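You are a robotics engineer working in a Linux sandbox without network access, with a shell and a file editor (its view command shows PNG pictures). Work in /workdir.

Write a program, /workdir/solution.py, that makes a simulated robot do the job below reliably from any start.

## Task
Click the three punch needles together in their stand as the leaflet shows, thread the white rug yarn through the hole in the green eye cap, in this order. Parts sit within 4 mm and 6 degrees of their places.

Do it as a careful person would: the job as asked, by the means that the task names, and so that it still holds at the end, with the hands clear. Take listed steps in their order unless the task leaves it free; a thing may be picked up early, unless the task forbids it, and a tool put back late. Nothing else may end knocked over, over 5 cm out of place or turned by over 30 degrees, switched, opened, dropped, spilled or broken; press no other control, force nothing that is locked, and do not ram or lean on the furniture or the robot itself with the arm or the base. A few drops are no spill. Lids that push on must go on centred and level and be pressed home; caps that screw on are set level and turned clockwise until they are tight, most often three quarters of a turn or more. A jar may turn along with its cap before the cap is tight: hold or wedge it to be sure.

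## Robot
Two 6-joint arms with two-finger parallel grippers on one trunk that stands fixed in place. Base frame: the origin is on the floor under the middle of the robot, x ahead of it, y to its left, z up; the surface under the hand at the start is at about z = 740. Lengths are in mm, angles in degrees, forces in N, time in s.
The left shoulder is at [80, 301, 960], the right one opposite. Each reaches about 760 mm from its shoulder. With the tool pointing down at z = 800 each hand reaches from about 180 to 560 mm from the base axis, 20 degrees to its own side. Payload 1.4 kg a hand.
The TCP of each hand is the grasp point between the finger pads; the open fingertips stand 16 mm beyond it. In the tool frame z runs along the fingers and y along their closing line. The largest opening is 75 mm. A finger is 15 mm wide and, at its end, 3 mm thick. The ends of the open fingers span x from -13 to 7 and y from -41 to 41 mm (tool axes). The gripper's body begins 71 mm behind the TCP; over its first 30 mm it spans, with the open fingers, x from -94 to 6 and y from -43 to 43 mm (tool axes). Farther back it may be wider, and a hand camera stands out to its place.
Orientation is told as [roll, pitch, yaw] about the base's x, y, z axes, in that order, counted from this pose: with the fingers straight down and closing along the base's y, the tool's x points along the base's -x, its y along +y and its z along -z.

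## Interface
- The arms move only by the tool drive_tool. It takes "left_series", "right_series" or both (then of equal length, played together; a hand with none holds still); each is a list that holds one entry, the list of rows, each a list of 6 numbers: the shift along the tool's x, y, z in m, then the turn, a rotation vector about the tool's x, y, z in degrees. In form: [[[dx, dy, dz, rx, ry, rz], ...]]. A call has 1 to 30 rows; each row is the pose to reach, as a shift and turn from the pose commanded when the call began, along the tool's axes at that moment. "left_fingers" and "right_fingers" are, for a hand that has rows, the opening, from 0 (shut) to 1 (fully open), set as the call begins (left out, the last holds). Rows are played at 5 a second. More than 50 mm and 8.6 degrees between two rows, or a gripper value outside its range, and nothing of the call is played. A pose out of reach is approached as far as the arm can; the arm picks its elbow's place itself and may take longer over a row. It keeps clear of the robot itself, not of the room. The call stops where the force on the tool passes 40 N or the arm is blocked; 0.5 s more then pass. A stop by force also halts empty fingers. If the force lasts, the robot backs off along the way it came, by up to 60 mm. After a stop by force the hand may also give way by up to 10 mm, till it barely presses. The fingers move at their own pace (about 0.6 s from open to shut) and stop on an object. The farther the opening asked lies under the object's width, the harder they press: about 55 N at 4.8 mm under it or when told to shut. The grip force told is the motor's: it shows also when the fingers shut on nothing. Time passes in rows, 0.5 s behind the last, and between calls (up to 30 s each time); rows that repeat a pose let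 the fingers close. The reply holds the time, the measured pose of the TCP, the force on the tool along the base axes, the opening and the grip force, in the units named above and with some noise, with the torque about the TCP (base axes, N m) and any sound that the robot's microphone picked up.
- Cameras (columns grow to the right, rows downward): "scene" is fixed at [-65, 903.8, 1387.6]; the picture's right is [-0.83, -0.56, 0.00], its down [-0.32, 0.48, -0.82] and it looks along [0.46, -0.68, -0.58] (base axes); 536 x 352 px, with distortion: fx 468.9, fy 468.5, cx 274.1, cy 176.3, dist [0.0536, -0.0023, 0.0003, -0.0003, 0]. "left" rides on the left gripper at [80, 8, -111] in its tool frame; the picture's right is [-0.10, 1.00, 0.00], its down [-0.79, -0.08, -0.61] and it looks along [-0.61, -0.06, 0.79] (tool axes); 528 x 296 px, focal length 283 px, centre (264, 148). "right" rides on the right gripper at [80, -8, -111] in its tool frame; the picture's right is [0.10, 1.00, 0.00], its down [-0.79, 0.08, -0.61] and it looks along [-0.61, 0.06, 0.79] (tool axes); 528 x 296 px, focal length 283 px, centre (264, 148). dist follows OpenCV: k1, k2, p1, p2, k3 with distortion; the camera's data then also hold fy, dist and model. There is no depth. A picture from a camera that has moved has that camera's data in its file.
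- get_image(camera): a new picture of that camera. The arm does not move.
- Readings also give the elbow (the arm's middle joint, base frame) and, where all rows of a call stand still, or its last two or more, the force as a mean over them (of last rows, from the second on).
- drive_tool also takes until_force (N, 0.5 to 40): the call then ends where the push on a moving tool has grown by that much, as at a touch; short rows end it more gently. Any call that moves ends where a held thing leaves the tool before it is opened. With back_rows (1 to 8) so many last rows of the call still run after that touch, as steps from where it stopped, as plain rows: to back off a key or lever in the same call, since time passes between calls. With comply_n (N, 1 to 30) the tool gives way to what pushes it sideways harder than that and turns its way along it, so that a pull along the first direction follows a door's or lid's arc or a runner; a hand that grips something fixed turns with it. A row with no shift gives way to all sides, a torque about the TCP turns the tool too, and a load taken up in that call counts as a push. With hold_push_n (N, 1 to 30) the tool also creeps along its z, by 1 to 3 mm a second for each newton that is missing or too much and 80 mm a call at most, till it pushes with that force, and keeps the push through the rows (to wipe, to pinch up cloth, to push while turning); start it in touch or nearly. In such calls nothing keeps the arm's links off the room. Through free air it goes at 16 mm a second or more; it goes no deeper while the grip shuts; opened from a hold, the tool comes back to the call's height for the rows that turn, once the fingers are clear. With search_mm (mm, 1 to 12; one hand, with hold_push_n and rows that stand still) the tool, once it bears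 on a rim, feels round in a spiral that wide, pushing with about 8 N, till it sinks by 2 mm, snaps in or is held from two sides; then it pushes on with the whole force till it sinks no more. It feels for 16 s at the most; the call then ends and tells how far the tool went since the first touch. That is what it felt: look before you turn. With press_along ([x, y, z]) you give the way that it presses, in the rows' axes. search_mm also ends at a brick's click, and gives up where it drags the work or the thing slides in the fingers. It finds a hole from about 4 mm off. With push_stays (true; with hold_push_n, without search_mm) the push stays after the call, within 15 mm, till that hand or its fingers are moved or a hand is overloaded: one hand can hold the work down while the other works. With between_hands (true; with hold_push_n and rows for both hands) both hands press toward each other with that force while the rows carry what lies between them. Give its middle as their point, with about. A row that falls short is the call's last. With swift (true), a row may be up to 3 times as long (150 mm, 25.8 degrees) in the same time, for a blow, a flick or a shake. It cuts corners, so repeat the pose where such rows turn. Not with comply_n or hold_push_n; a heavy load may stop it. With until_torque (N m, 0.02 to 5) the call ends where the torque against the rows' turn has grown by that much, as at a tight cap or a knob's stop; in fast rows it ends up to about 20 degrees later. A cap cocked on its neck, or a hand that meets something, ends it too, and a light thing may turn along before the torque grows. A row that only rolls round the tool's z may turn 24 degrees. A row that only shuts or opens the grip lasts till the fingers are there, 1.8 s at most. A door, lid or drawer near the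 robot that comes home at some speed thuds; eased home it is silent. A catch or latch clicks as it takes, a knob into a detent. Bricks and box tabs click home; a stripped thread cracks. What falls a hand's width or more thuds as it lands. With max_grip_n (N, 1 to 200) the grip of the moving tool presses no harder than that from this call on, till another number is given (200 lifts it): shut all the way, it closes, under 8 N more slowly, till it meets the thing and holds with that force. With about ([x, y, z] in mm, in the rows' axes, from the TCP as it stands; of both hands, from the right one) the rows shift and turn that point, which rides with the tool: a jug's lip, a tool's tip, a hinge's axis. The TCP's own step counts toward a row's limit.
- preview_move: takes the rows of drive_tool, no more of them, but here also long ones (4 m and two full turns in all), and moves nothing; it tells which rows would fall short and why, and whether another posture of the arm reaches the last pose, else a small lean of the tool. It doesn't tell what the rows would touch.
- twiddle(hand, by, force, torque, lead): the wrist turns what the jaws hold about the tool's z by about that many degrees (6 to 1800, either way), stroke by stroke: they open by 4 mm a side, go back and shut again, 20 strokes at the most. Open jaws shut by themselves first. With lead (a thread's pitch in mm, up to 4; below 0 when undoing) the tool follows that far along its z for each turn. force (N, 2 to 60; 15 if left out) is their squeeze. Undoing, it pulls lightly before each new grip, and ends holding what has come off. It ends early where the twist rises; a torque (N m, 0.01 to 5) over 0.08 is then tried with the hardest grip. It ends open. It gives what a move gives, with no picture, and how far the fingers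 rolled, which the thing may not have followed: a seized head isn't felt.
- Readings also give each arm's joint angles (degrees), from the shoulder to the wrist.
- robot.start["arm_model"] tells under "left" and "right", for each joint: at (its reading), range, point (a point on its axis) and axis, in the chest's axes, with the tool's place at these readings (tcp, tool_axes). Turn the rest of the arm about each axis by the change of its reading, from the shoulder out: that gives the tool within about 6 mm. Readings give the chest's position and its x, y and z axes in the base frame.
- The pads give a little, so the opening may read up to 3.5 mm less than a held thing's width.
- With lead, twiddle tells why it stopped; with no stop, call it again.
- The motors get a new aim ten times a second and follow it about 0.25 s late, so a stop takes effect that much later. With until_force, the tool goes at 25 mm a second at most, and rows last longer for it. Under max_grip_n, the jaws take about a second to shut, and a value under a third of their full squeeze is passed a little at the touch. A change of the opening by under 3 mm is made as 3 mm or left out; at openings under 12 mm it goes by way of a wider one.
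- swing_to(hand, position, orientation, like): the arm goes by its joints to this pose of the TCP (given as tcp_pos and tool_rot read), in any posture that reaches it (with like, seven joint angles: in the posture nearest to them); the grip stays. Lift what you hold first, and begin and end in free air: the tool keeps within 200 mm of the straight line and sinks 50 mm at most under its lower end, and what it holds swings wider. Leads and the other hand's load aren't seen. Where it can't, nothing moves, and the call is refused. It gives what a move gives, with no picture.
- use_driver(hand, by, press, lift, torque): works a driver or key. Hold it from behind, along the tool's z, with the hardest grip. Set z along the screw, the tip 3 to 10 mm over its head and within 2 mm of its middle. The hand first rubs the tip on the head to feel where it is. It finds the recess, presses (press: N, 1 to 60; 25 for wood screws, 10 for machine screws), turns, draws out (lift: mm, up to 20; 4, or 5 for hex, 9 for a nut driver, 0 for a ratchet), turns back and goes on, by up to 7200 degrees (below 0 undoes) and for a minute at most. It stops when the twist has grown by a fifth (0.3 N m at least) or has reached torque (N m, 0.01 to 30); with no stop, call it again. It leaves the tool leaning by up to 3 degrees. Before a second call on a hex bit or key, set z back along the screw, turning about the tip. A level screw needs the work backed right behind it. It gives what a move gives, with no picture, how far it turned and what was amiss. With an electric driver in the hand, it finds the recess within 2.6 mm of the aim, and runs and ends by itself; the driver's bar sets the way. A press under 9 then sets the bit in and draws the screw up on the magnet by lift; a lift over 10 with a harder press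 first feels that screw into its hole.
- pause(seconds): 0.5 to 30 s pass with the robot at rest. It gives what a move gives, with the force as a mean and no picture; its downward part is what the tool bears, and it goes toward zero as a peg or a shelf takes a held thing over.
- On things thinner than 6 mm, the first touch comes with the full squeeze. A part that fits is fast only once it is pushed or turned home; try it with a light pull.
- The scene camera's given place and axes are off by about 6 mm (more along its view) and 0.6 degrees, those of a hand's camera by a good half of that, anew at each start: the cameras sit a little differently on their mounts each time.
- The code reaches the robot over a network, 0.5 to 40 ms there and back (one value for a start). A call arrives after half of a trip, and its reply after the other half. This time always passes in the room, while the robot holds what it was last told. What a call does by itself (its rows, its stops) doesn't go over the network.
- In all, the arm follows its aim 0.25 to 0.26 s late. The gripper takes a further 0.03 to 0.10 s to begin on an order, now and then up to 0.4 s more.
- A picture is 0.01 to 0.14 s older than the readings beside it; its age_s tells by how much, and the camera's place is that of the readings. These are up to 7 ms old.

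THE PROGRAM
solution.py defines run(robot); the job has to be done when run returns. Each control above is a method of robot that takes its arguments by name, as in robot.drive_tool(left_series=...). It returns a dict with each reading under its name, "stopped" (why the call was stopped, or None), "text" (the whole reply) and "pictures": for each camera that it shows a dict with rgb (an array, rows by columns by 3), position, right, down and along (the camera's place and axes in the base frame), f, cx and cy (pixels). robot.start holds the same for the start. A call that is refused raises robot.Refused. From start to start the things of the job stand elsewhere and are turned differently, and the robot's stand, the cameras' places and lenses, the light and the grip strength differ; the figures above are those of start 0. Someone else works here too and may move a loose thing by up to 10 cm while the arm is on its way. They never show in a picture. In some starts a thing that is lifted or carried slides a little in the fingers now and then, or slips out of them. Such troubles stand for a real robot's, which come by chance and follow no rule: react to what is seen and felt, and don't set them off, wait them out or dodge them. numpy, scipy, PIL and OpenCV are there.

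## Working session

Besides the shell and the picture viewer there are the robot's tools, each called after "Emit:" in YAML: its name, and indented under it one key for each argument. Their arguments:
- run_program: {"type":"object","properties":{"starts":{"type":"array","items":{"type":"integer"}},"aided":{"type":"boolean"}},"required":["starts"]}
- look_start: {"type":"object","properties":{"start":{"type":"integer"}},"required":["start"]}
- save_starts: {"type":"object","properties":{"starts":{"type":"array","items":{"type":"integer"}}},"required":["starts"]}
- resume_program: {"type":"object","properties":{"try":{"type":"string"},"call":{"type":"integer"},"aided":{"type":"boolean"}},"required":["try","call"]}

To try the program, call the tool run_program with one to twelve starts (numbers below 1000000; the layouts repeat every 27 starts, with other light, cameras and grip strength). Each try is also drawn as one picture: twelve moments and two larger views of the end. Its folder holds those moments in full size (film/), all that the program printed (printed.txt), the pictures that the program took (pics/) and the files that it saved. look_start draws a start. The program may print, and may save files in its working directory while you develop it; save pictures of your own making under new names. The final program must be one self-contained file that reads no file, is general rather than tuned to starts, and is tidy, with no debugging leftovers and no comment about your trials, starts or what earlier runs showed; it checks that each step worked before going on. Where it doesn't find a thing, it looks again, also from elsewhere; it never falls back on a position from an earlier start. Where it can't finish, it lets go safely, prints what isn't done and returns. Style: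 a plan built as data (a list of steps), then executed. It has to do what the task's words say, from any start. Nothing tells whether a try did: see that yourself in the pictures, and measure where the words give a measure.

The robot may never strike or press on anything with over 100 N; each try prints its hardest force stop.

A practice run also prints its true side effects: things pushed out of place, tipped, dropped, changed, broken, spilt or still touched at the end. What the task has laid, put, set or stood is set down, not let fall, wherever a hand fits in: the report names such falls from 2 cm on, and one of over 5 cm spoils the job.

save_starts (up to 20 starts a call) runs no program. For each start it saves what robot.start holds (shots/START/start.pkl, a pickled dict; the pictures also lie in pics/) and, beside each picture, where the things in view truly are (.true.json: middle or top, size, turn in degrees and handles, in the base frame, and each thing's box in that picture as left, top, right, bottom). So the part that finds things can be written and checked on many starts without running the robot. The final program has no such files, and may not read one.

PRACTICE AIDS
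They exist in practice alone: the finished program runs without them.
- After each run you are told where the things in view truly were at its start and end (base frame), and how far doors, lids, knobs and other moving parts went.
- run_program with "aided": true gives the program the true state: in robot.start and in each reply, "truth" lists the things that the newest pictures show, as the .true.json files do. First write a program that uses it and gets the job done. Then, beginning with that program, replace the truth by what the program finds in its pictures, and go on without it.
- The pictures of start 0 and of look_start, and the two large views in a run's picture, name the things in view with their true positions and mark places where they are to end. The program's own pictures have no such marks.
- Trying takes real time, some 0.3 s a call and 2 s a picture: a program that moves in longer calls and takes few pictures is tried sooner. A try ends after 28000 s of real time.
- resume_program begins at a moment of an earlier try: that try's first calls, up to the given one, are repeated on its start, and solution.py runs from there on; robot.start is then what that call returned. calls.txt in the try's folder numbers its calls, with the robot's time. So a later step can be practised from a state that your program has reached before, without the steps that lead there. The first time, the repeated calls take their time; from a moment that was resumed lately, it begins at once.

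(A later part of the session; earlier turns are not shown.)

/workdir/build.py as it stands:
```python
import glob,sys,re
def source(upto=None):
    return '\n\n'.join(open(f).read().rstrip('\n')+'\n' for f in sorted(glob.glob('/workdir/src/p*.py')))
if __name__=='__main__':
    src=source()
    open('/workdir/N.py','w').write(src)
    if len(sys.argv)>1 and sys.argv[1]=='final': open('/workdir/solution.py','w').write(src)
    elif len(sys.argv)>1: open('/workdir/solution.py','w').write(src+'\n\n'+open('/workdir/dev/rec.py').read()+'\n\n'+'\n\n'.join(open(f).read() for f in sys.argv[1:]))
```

```bash
cd /workdir && ls && wc -l src/*
```

```text
N.py
__pycache__
build.py
cal2_0.pkl
cal2_18.pkl
cal2_22.pkl
cal2_5.pkl
cal2_6.pkl
cal2_9.pkl
cal_0.pkl
cal_18.pkl
cal_22.pkl
cal_5.pkl
cal_6.pkl
cal_9.pkl
dev
kin.py
kin0.py
mont.py
pics
plot.py
runs
shots
solution.py
src
src_c3
start0
t1.py
truth.py
v
    13 src/p0_head.py
   211 src/p1_geom.py
   117 src/p2_room.py
   303 src/p3_sight.py
    84 src/p4_things.py
   122 src/p5_belief.py
   177 src/p6_arm.py
   242 src/p7_cell.py
   159 src/p8_a_furniture.py
   305 src/p8_survey.py
   192 src/p9_grasps.py
   233 src/pa_steps.py
   151 src/pb_yarn.py
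   263 src/pc_thread.py
   105 src/pd_plan.py
  2677 total
```

```bash
cd /workdir && export OMP_NUM_THREADS=1 OPENBLAS_NUM_THREADS=1 && python3 build.py dev/trace.py dev/full.py && cat dev/full.py && cat src/pd_plan.py src/pa_steps.py
```

```text
def show_line(cell,pics,line,tag):
    ims=[]
    for p in pics:
        u=np.round(np.clip(p.project(line[len(line)//2]),0,p.size)).astype(int);h=45;s=3
        im=cv2.copyMakeBorder(p.rgb.clip(0,255).astype(np.uint8)[...,::-1],300,300,300,300,0)
        im=cv2.resize(im[u[1]+300-h:u[1]+300+h,u[0]+300-h:u[0]+300+h],None,fx=s,fy=s,interpolation=cv2.INTER_CUBIC)
        ring=np.vstack([carry(cell.place(n),EYE_CENTRE*UP+EYE_RADIUS*heading(np.arange(0,360,45.))[:,[2,0,1]]) for n in cell.known() if n.endswith('cap')])
        for P,c in ((line[::2],(0,0,255)),(ring,(0,255,255))):
            for v in p.project(P): cv2.circle(im,tuple(int(x) for x in np.round(np.clip((v-u+h+.5)*s-.5,-999,999))),1,c,-1)
        ims.append(im)
    cv2.imwrite(f'y{SHOT[0]:03d}_{tag}.png',np.vstack(ims+[0*ims[0]]*(3-len(ims))))
CELL=[None]
def instrument():
    trace_all(['survey','locate','confirm_part','note_parts','read_eye','close_on','pick','lay_down','seat','check_seated','set_in_place','click','plan_press','square_eye','eye_error','find_yarn','pinch_yarn','lay_yarn','take_yarn','beyond_eye','feed_yarn','draw_yarn','leave_yarn','recover','put_aside'])
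    g=globals()
    def after(name,fn):
        old=g[name]
        def new(*a,**k):
            r=old(*a,**k);fn(r,*a);return r
        g[name]=new
    ind=lambda *a:log('  '*DEPTH[0],*a)
    after('trace_end',lambda r,pics,root,*a:(show_line(CELL[0],pics,r,'trace'),ind('trace',len(r),f'{length_of(r):.0f}mm',carry(inverse(root),r[[0,len(r)//2,-1]]).round(1).tolist())))
    after('plan_feed',lambda r,cell,hand,held:ind('feed',hand,round(r[0],2),None if r[1] is None else ('out' if r[1]@eye_of(cell)[:3,0]>0 else 'in',round(angle_between(r[2][:,2],-UP)))))
    after('eye_error',lambda r,cell,n:ind('eye error',round(r,1)))
    after('best_direct',lambda r,*a:ind('direct',r.hand,r.pitch,r.roll,round(r.score,2)))
    after('find_yarn',lambda r,cell:ind('yarn end',cell.yarn[0].round(),'dir',round(bearing(cell.yarn[0]-point_along(cell.yarn,40))),'len',round(length_of(cell.yarn))))
    after('beyond_eye',lambda r,*a:ind('beyond',None if r is None else round(length_of(r))))
    cal=g['calibrate']
    def calibrate(cell,pics):
        keep=[dict(p.__dict__,rgb=p.rgb.astype(np.uint8),maps={}) for p in pics];pickle.dump(keep,open('survey.pkl','wb'));del keep
        cal(cell,pics);log('known',len(cell.known()),'missing',set(THINGS)-set(cell.known()),'furniture',list(cell.furniture),np.round(cell.fits,2),'yarn',None if cell.yarn is None else (cell.yarn[0].round(),round(length_of(cell.yarn))))
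    g['calibrate']=calibrate
    def stepped(fn):
        def call(cell,*a):
            checkpoint(cell,f'{cell.robot.n:04d}',[(s.words,s.done,s.failures) for s in PLANNED[0]]);return fn(cell,*a)
        return call
    for n in ('set_in_place','click','square_eye','take_yarn','feed_yarn','draw_yarn'): g[n]=stepped(g[n])
    ex=g['execute']
    def execute(cell,plan): PLANNED[0]=plan;CELL[0]=cell;return ex(cell,plan)
    g['execute']=execute
PLANNED=[[]];real_run=run
def print(*a):
    if not a[0].startswith('Not done'): log('PRINT',*a)
def run(robot):
    import builtins
    robot=Recorder(robot);instrument();t=time.process_time()
    try:
        if RESUME:
            cell,done=restore(robot,RESUME);plan=[Step("look the table over",survey,done=True)]+make_plan(cell)
            for s in plan: s.done=any(w==s.words and d for w,d,_ in done)
            FIX(cell);execute(cell,plan)
        else: real_run(robot)
    except Exception: log(traceback.format_exc());builtins.print(traceback.format_exc()[-200:])
    left=[s.words for s in PLANNED[0] if not s.done]
    msg=f'END calls {robot.n} t {robot.last["time"]:.0f} cpu {time.process_time()-t:.0f} fails {sum(s.failures for s in PLANNED[0])} left {len(left)} {left[:1]}';log(msg);builtins.print(msg)
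RESUME=None
def FIX(cell): pass
# ---------------------------------------------------------------- the plan

TRIES = 5


@dataclass
class Step:
    words: str
    action: callable
    subject: str = None  # when this is undone, so is the step
    arguments: tuple = ()
    done: bool = False
    failures: int = 0


def finish(cell):
    for hand in HANDS:
        cell.park(hand)


def make_plan(cell):
    """The leaflet's steps, each for the three needles, the hardest to get at first; then the yarn."""
    def remoteness(colour):
        return carry(cell.place("stand"), [*HOLES[colour], 0])[0] + 40 * (colour == "blue")

    plan = []
    for kind, colour in itertools.product(KINDS, sorted(COLOURS, key=remoteness, reverse=True)):
        name = f"{colour} {kind}"
        plan.append(Step(f"put the {name} in its place", set_in_place, name, (name,)))
        if kind != "point":
            plan.append(Step(f"click the {name} home", click, name, (name,)))
        if kind == "cap":
            plan.append(Step(f"turn the eye of the {name} across the stand", square_eye, name, (name,)))
    return plan + [Step("take the end of the yarn", take_yarn, "yarn"),
                   Step("push the yarn into the green eye", feed_yarn, "yarn"),
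                   Step("draw the yarn through the green eye", draw_yarn, "yarn"),
                   Step("take the hands away", finish)]


def put_aside(cell, name):
    """Lay a held part down wherever it can be taken again."""
    hand = cell.parent(name)
    check_hold(cell, name)
    rated = relay_places(cell, name, seat_table(cell, name))
    score, place = plan_laying(cell, hand, name, cell.belief.relative(name), 0, *rated)
    if score <= 0:
        raise Trouble(f"there is no place to lay the {name}")
    lay_down(cell, name, place)


def clear_hand(cell, hand):
    """Leave a hand empty and out of the way, with what it held laid down."""
    arm = cell.arms[hand]
    if np.abs(arm.q - PARK).max() < 3:
        return
    empty = not cell.held_by(hand) and cell.yarn_hand != hand
    if empty and arm.opening == 0 and arm.gap > 2:
        arm.set_fingers(arm.gap + 16)
    for lift in (HOVER, HOVER / 3):
        if pos(arm.tool)[2] < STAND_TOP + 150 and joint_room(arm.joints_for(shifted(arm.tool, lift * UP))) > 0:
            arm.slide(shifted(arm.tool, lift * UP), pace=8)
            break
    for name in cell.held_by(hand):
        put_aside(cell, name)
    if cell.yarn_hand == hand:
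        lay_yarn(cell)
    cell.park(hand)


def recover(cell):
    """Clear both hands, trying again where that goes wrong itself."""
    for hand in sorted(HANDS, key=lambda hand: bool(cell.held_by(hand)) or cell.yarn_hand == hand) * 3:
        try:
            clear_hand(cell, hand)
        except (Trouble, cell.robot.Refused) as trouble:
            print(f"While clearing the {hand} hand: {trouble}")


def execute(cell, plan):
    """Do the first step that is not done, until all are or one keeps failing; tells whether all are."""
    while step := next((step for step in plan if not step.done), None):
        if step.failures >= TRIES:
            return False
        try:
            step.action(cell, *step.arguments)
            step.done = True
        except (Trouble, cell.robot.Refused) as trouble:
            print(f"Could not {step.words}: {trouble}")
            step.failures += 1
            undone = {getattr(trouble, "undone", None), "yarn" if cell.yarn_hand else None} - {None}
            recover(cell)
            for other in plan:
                other.done &= other.subject not in undone
    return True


def run(robot):
    cell = Cell(robot)
    plan = [Step("look the table over", survey)]
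    if execute(cell, plan):
        plan += make_plan(cell)
        execute(cell, plan)
    for step in plan:
        if not step.done:
            print(f"Not done: {step.words}")
# ---------------------------------------------------------------- taking, seating and clicking a part

PRESS_FORCES = (5, 9, 12, 15, 17, 19, 21, 24, 27, 30, 30)
EASY_ENOUGH = 0.22


def read_eye(cell, name):
    """Look at a cap from above and turn its frame along the hole of its eye."""
    target = carry(cell.place(name), EYE_CENTRE * UP)
    picture = cell.view(target, (0, 40), rate=lambda sights: 1 / (1 + (angle_between(sights, -UP) / 12) ** 2))
    if name not in picture.found:
        return False
    cell.belief.roll(name, eye_roll(picture, cell.place(name))[0])
    return True


def close_on(cell, name, grasp):
    """Come down round a part, looking at it on the way, and shut the fingers on it."""
    hand, arm, grip, hold = grasp.hand, cell.arms[grasp.hand], grasp.grip, hold_for(grasp.grip, grasp.pitch)

    def target(height):
        return shifted(rolled(cell.place(name), grasp.roll) @ inverse(hold), height * UP)

    cell.park(OTHER[hand])
    arm.set_fingers(grip.opening)
    cell.go(hand, arm.joints_for(target(HOVER)))
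    if name in cell.look(hand).missed and cell.parent(name) is None:
        raise Trouble(f"the {name} is not where it was")
    arm.slide(target(10))
    cell.look(hand)
    arm.slide(target(1), free=False)
    arm.settle(target(0), grip.pad, 1.0)
    arm.grip = grip
    arm.set_fingers(0)
    arm.hold_still(2)
    if not -3.5 < arm.gap - grip.width < 1.5:
        raise Trouble(f"the fingers did not shut on the {name}")


def let_go(cell, hand, opening):
    """Open a hand and lift it clear."""
    arm = cell.arms[hand]
    arm.set_fingers(opening)
    arm.slide(shifted(arm.tool, HOVER * UP))


def check_hold(cell, name):
    """Make sure that a part is still in the fingers, and allow for its having slid."""
    arm = cell.arms[cell.parent(name)]
    if arm.gap < min(arm.grip.width / 3, arm.grip.width - 4):
        cell.forget(name)
        raise Trouble(f"the {name} slipped out of the fingers")
    cell.belief.loosen(name, (0.5, 0.05, 0.5, 0.1, 1.5, 0))


def pick(cell, name, grasp):
    arm = cell.arms[grasp.hand]
    close_on(cell, name, grasp)
    hold = inverse(arm.tool) @ rolled(cell.place(name), grasp.roll)
    hold = pose(about(1, math.degrees(math.atan2(hold[0, 2], hold[2, 2]))), pos(hold) * [1, 0, 1])
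    cell.belief.put(name, hold, (1, 0.4, 1, 0.7, 3, 0.01), grasp.hand)
    arm.slide(shifted(arm.tool, HOVER * UP))
    check_hold(cell, name)
    cell.look(grasp.hand)


def sink(arm, target, point, down_to):
    """Lower a point of the tool in short steps to a height over its target; tells whether it got there."""
    for _ in range(14):
        height = -arm.miss(target(0), point)[2]
        if height < down_to:
            return True
        if arm.force[2] > 7:
            break
        arm.creep(target(max(height - 2.5, down_to - 1.2)), point, rows=3)
    return height < down_to + 1.5


def lay_down(cell, name, place):
    """Set a held part down on the table."""
    hand, part = cell.parent(name), PARTS[name]
    arm = cell.arms[hand]

    def target(height):
        return shifted(place @ inverse(cell.belief.relative(name)), height * UP)

    cell.go(hand, arm.joints_for(target(HOVER)))
    check_hold(cell, name)
    cell.look(hand)
    arm.slide(target(6))
    sink(arm, target, arm.grip.pad, 1.8)
    cell.belief.put(name, *resting(part, place))
    let_go(cell, hand, arm.grip.opening)


def seat(cell, name, roll):
    """Lower a held part onto what it belongs on, watched by the other hand's camera, and let go of it."""
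    hand, part, support = cell.parent(name), PARTS[name], support_of(name)
    arm, watcher = cell.arms[hand], OTHER[hand]
    scores = seat_options(cell, hand, name, cell.belief.relative(name))
    scores = ndimage.uniform_filter1d(scores, 3, mode="wrap") * (scores > 0)
    roll = ROLLS[np.argmax(scores * (ROLLS % 180 == roll % 180) if part.kind == "cap" else scores)]
    enter = {"point": NEEDLE[part.colour], "handle": 10, "cap": 7}[part.kind]

    def target(height):
        place = rolled(cell.place(support) @ seat_on_support(name), roll)
        return shifted(place @ inverse(cell.belief.relative(name)), height * UP)

    def mouth():
        return carry(cell.belief.relative(name), [0, 0, part.stages[0, 0]])

    cell.go(hand, arm.joints_for(target(enter + 25)))
    for _ in range(3):
        check_hold(cell, name)
        pictures = [cell.look(hand)]
        arm.slide(target(enter + 12))
        spot, own = carry(arm.tool, mouth()) - 6 * UP, pos(pictures[0].place)
        lowered = arm_shapes(hand, arm.joints_for(target(0)), target(0), GRIPS[part.kind].opening)
        eyes = [hand]
        if part.kind != "point" or not {name, "stand"} <= set(pictures[0].found):
            if best := cell.best_view(spot, (35, 80), (watcher,), lambda sights: 0.3 + norm(np.cross(sights, unit(spot - own))) ** 2, lowered):
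                cell.go(*best)
                eyes.insert(0, watcher)
        pictures += [cell.look(eye) for eye in eyes]
        if not any(name in picture.found for picture in pictures):
            raise Trouble(f"the {name} does not sit in the fingers as it did")
        if all("stand" in picture.missed for picture in pictures):
            raise Trouble("the stand is not where it was", "stand")
        for _ in range(2):
            arm.settle(target(enter + 4), mouth(), 0.8)
            check_hold(cell, name)
            for eye in eyes:
                cell.look(eye)
        arm.settle(target(enter + 3), mouth(), 1.0)
        if part.kind == "point":
            arm.slide(target(enter - 7), free=False, pace=4)
            if -arm.miss(target(enter - 7), mouth())[2] < 4:
                arm.slide(target(5), free=False, pace=6)
        if sink(arm, target, mouth(), 7 if part.kind == "point" else 2.2):
            break
        arm.slide(target(enter + 15))
    else:
        raise Trouble(f"the {name} does not go on")
    check_hold(cell, name)
    arm.set_fingers(GRIPS[part.kind].opening)
    cell.belief.put(name, seat_on_support(name), (0.3, 0.3, 0.1 if part.kind == "point" else 1, 0.5, 0.5, 0.01), support)
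    cell.park(watcher)
    arm.slide(shifted(arm.tool, HOVER * UP))


def check_seated(cell, name):
    """Make sure by sight that a part stands in its place."""
    target, rate = carry(cell.place(name), cell.thing(name).middles().mean(0)), lambda sights: 1
    for _ in range(3):
        picture = cell.view(target, (0, 35) if PARTS[name].kind == "point" else (45, 70), rate=rate)
        if name in picture.found:
            return
        rate = from_elsewhere(picture, target)
    cell.forget(name)
    raise Trouble(f"the {name} is not in its place", name)


def set_in_place(cell, name):
    """Take a part, if need be by way of a better place on the table, and seat it."""
    for relays_left in (2, 1, 0):
        locate(cell, name)
        if PARTS[name].kind == "cap":
            read_eye(cell, name)
        grasps, table = pick_grasps(cell, name), seat_table(cell, name)
        if not grasps:
            raise Trouble(f"no hand can get at the {name}")
        grasp = best_direct(name, grasps, table)
        if grasp.score > EASY_ENOUGH or not relays_left:
            break
        carrier, place = plan_relay(cell, name, grasps, table)
        if carrier.score < 1.5 * grasp.score:
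            break
        pick(cell, name, carrier)
        lay_down(cell, name, place)
    if grasp.score <= 0:
        raise Trouble(f"no hand can both take and seat the {name}")
    pick(cell, name, grasp)
    seat(cell, name, grasp.roll)
    check_seated(cell, name)


def click(cell, name):
    """Press a part home until it is heard to snap in."""
    grasp, grip = plan_press(cell, name), PRESS_GRIPS[PARTS[name].kind]
    arm = cell.arms[grasp.hand]
    close_on(cell, name, grasp)
    rest, goal, snaps = arm.aim.copy(), arm.tool, arm.snaps
    for force in PRESS_FORCES:
        arm.lean(force, goal, grip.pad)
        if arm.snaps > snaps:
            break
    arm.send(np.linspace(arm.aim, rest, 6)[1:])
    let_go(cell, grasp.hand, grip.opening)
    cell.belief.put(name, seat_on_support(name), (0.2, 0.2, 0.2, 0.3, 0.3, 0.01), support_of(name))
    if arm.snaps == snaps:
        check_seated(cell, name)
        raise Trouble(f"the {name} did not click")


def eye_error(cell, name):
    """By how many degrees a cap's eye is turned from standing across the stand, as the middle one of three looks."""
    errors = []
    for _ in range(5):
        if len(errors) < 3 and read_eye(cell, name):
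            errors.append(bearing(rot(cell.place(name))[:, 0]) - bearing(rot(cell.place("stand"))[:, 0]))
    if not errors:
        check_seated(cell, name)
        raise Trouble(f"the eye of the {name} cannot be made out")
    cell.belief.put(name, seat_on_support(name), (0.2, 0.2, 0.2, 0.3, 0.3, 0.01), support_of(name))
    return wrap(errors[0] + np.median(wrap(np.subtract(errors, errors[0]), 180)), 180)


def square_eye(cell, name):
    """Turn a needle by its cap until the eye stands as the leaflet shows it."""
    grip = PRESS_GRIPS["cap"]
    for allowed in (2.2, 2.5, 3, 3.5):
        error = eye_error(cell, name)
        if abs(error) < allowed:
            return
        grasp = plan_press(cell, name)
        arm = cell.arms[grasp.hand]
        close_on(cell, name, grasp)
        pivot = at(*carry(arm.tool, grip.pad))
        turns = np.linspace(0, -np.clip(error, -20, 20), 2 + int(min(abs(error), 20) / 5))[1:]
        for goal in rolled(pivot, turns) @ inverse(pivot) @ arm.tool:
            arm.creep(goal, grip.pad, rows=4)
        let_go(cell, grasp.hand, grip.opening)
    raise Trouble(f"the eye of the {name} does not come square")
```

Emit:
run_program:
  starts: [0,18]
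  aided: true

```text
start 0: the program ran to its end; ended at 1191 s after 701 calls; force stops 0; side effects: none; picture: runs/031_start0/film.png
truly, at the start (base frame, mm): needle stand middle [514.0, 172.0, 763.0], turned 98.0 degrees; red needle point middle [482.0, 600.0, 748.0], turned 48.0 degrees; blue needle point middle [371.0, 197.0, 748.0], turned 162.0 degrees; green needle point middle [413.0, 464.0, 748.0], turned -56.0 degrees; red needle handle middle [436.0, 133.0, 753.0], turned -32.0 degrees; red eye cap middle [311.0, 30.0, 753.0], turned -177.0 degrees; blue needle handle middle [297.0, 190.0, 753.0], turned -122.0 degrees; blue eye cap middle [423.0, 223.0, 753.0], turned -4.0 degrees; green needle handle middle [354.0, 250.0, 753.0], turned 129.0 degrees; green eye cap middle [253.0, 440.0, 753.0], turned 20.0 degrees; white rug yarn middle [523.0, -133.0, 743.0]; point block middle [481.0, 405.0, 760.0], turned -90.0 degrees; handle rest middle [431.0, -50.0, 750.0], turned -90.0 degrees; needle leaflet middle [709.0, 259.0, 873.0], turned -94.0 degrees; rug wool skein middle [610.0, -134.0, 775.0], turned -60.0 degrees
truly, at the end (base frame, mm): needle stand middle [514.0, 172.0, 763.0], turned 98.0 degrees; red needle point middle [516.0, 96.0, 784.0], turned -99.0 degrees; red needle handle middle [516.0, 96.0, 845.0], turned 135.0 degrees; red eye cap middle [516.0, 96.0, 896.0], turned -83.0 degrees; blue needle handle middle [506.0, 170.0, 845.0], turned -142.0 degrees; blue eye cap middle [506.0, 170.0, 896.0], turned -83.0 degrees; green needle handle middle [495.0, 245.0, 845.0], turned 127.0 degrees; green eye cap middle [495.0, 245.0, 896.0], turned 101.0 degrees; white rug yarn middle [534.0, 88.0, 792.0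]; point block middle [481.0, 405.0, 760.0], turned -90.0 degrees
END calls 701 t 1191 cpu 96 fails 0 left 0 []

start 18: the program ran to its end; ended at 1102 s after 637 calls; force stops 0; side effects: none; picture: runs/031_start18/film.png
truly, at the start (base frame, mm): needle stand middle [496.0, 230.0, 763.0], turned -90.0 degrees; red needle point middle [487.0, 520.0, 748.0], turned -148.0 degrees; blue needle point middle [420.0, 160.0, 748.0], turned -84.0 degrees; green needle point middle [311.0, 526.0, 748.0], turned 117.0 degrees; red needle handle middle [380.0, 212.0, 753.0], turned -79.0 degrees; red eye cap middle [592.0, 484.0, 753.0], turned 109.0 degrees; blue needle handle middle [405.0, 5.0, 753.0], turned -62.0 degrees; blue eye cap middle [261.0, 232.0, 753.0], turned -23.0 degrees; green needle handle middle [600.0, 129.0, 753.0], turned 140.0 degrees; green eye cap middle [358.0, 295.0, 753.0], turned 3.0 degrees; white rug yarn middle [583.0, -57.0, 744.0]; handle rest middle [488.0, -17.0, 750.0], turned -78.0 degrees; point block middle [531.0, 455.0, 760.0], turned -90.0 degrees; rug wool skein middle [629.0, -71.0, 777.0], turned -104.0 degrees
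truly, at the end (base frame, mm): needle stand middle [496.0, 231.0, 763.0], turned -90.0 degrees; red needle point middle [503.0, 306.0, 784.0], turned -105.0 degrees; blue needle point middle [503.0, 231.0, 782.0], turned 104.0 degrees; green needle point middle [504.0, 156.0, 781.0], turned 45.0 degrees; red needle handle middle [503.0, 306.0, 845.0], turned 145.0 degrees; red eye cap middle [592.0, 484.0, 753.0], turned 109.0 degrees; blue needle handle middle [503.0, 231.0, 845.0], turned 156.0 degrees; blue eye cap middle [261.0, 232.0, 753.0], turned -23.0 degrees; green needle handle middle [600.0, 129.0, 753.0], turned 140.0 degrees; green eye cap middle [358.0, 295.0, 753.0], turned 3.0 degrees; white rug yarn middle [583.0, -57.0, 744.0]; point block middle [531.0, 455.0, 760.0], turned -90.0 degrees
END calls 637 t 1102 cpu 73 fails 11 left 15 ['put the green handle in its place']
```

View /workdir/runs/031_start0/film.png

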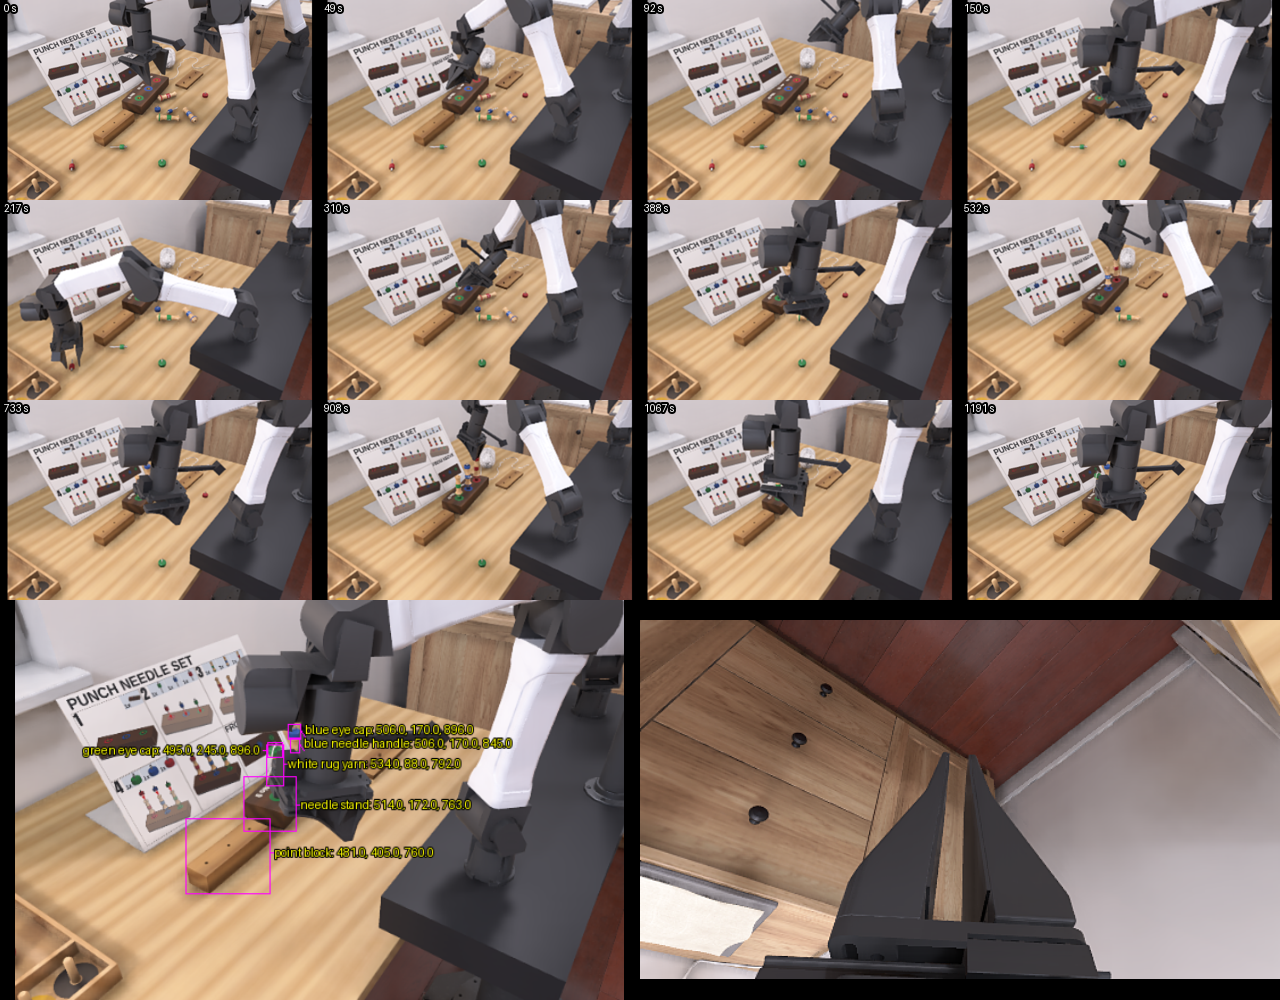

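```bash
cd /workdir/runs && grep -n "take_yarn" 031_start0/log.txt | head -2; sed -n '/take_yarn/,$p' 031_start0/log.txt | grep -v "^ *fingers\|checkpoint" | cut -c1-170 | head -120; grep PRINT 031_start18/log.txt
```

```text
420:>take_yarn [call 630]
>take_yarn [call 630]
   feed left 0.76 ('out', 30)
   feed right 0.91 ('out', 86)
  >find_yarn [call 630]
    look 169 r found 0 missed [] green cap: - moved 0.0 err [-1.2 -0.6 -0.1] tilt 0/0 yaw 96 z 896
   yarn end [ 417. -231.  742.] dir -108 len 114
  >pinch_yarn right [call 634]
    look 170 r found 0 missed [] green cap: - moved 0.0 err [-1.2 -0.6 -0.1] tilt 0/0 yaw 96 z 896
    look 171 r found 0 missed [] green cap: - moved 0.0 err [-1.2 -0.6 -0.1] tilt 0/0 yaw 96 z 896
     trace 35 38mm [[0.0, 0.2, 0.0], [17.0, 4.9, -6.5], [34.0, 5.2, -14.0]]
>feed_yarn [call 657]
  look 172 r found 0 missed [] green cap: - moved 0.0 err [-1.2 -0.6 -0.1] tilt 0/0 yaw 96 z 896
   trace 35 38mm [[0.0, 0.2, 0.0], [17.0, 5.4, -5.5], [34.0, 5.5, -14.0]]
   feed right 0.28 ('out', 81)
  look 173 r found 4 missed ['blue cap'] green cap: - moved 0.0 err [-1.2 -0.6 -0.1] tilt 0/0 yaw 96 z 896
  look 174 r found 4 missed ['blue cap'] green cap: - moved 0.0 err [-1.2 -0.6 -0.1] tilt 0/0 yaw 96 z 896
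  look 175 l found 2 missed ['blue handle', 'green handle'] green cap: 35/40 moved 0.2 err [-1.1 -0.4 -0.1] tilt 0/0 yaw 96 z 896
  look 176 l found 3 missed ['blue handle', 'green handle'] green cap: 39/40 moved 0.2 err [-1.  -0.4 -0.1] tilt 0/0 yaw 96 z 896
   trace 30 31mm [[0.0, 0.7, -0.0], [15.0, 0.9, 1.0], [29.0, 6.0, 0.5]]
  >beyond_eye [call 674]
    look 177 l found 1 missed ['green handle'] green cap: 21/26 moved 0.0 err [-1.  -0.4 -0.1] tilt 0/0 yaw 96 z 896
    look 178 l found 2 missed ['blue handle', 'green handle'] green cap: 27/36 moved 0.2 err [-0.8 -0.4 -0.2] tilt 0/0 yaw 96 z 896
     trace 20 20mm [[0.0, 0.2, -0.2], [10.0, 0.5, -4.2], [19.0, 1.0, -6.5]]
   beyond 20
>draw_yarn [call 678]
  look 179 l found 1 missed ['stand', 'blue handle', 'green handle'] green cap: 27/36 moved 0.1 err [-0.8 -0.4 -0.2] tilt 0/0 yaw 96 z 896
  look 180 l found 2 missed ['blue handle', 'green handle'] green cap: 17/28 moved 0.0 err [-0.7 -0.3 -0.2] tilt 0/0 yaw 96 z 896
  >leave_yarn right [call 686]
  >leave_yarn left [call 691]
  >beyond_eye [call 694]
    look 181 l found 2 missed ['green handle'] green cap: 37/40 moved 0.2 err [ 0.1 -0.2 -0.3] tilt 0/0 yaw 101 z 896
    look 182 l found 3 missed ['red handle', 'blue handle', 'green handle', 'red cap'] green cap: 32/36 moved 0.2 err [ 0.1  0.  -0.3] tilt 0/0 yaw 101 z 896
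     trace 44 54mm [[-0.0, -0.0, -0.2], [22.0, -4.8, 1.0], [43.0, 0.5, 20.0]]
   beyond 54
END calls 701 t 1191 cpu 96 fails 0 left 0 []
PRINT Could not look the table over: the stand is not to be found
PRINT Could not put the blue point in its place: the blue point does not sit in the fingers as it did
PRINT Could not click the blue handle home: the fingers did not shut on the blue handle
PRINT Could not click the blue handle home: the fingers did not shut on the blue handle
PRINT Could not click the blue handle home: the fingers did not shut on the blue handle
PRINT Could not click the blue handle home: the fingers did not shut on the blue handle
PRINT Could not put the green handle in its place: the green handle is not where it was
PRINT Could not put the green handle in its place: the green handle is not where it was
PRINT Could not put the green handle in its place: the green handle is not where it was
PRINT Could not put the green handle in its place: the green handle is not where it was
PRINT Could not put the green handle in its place: the green handle is not where it was
```

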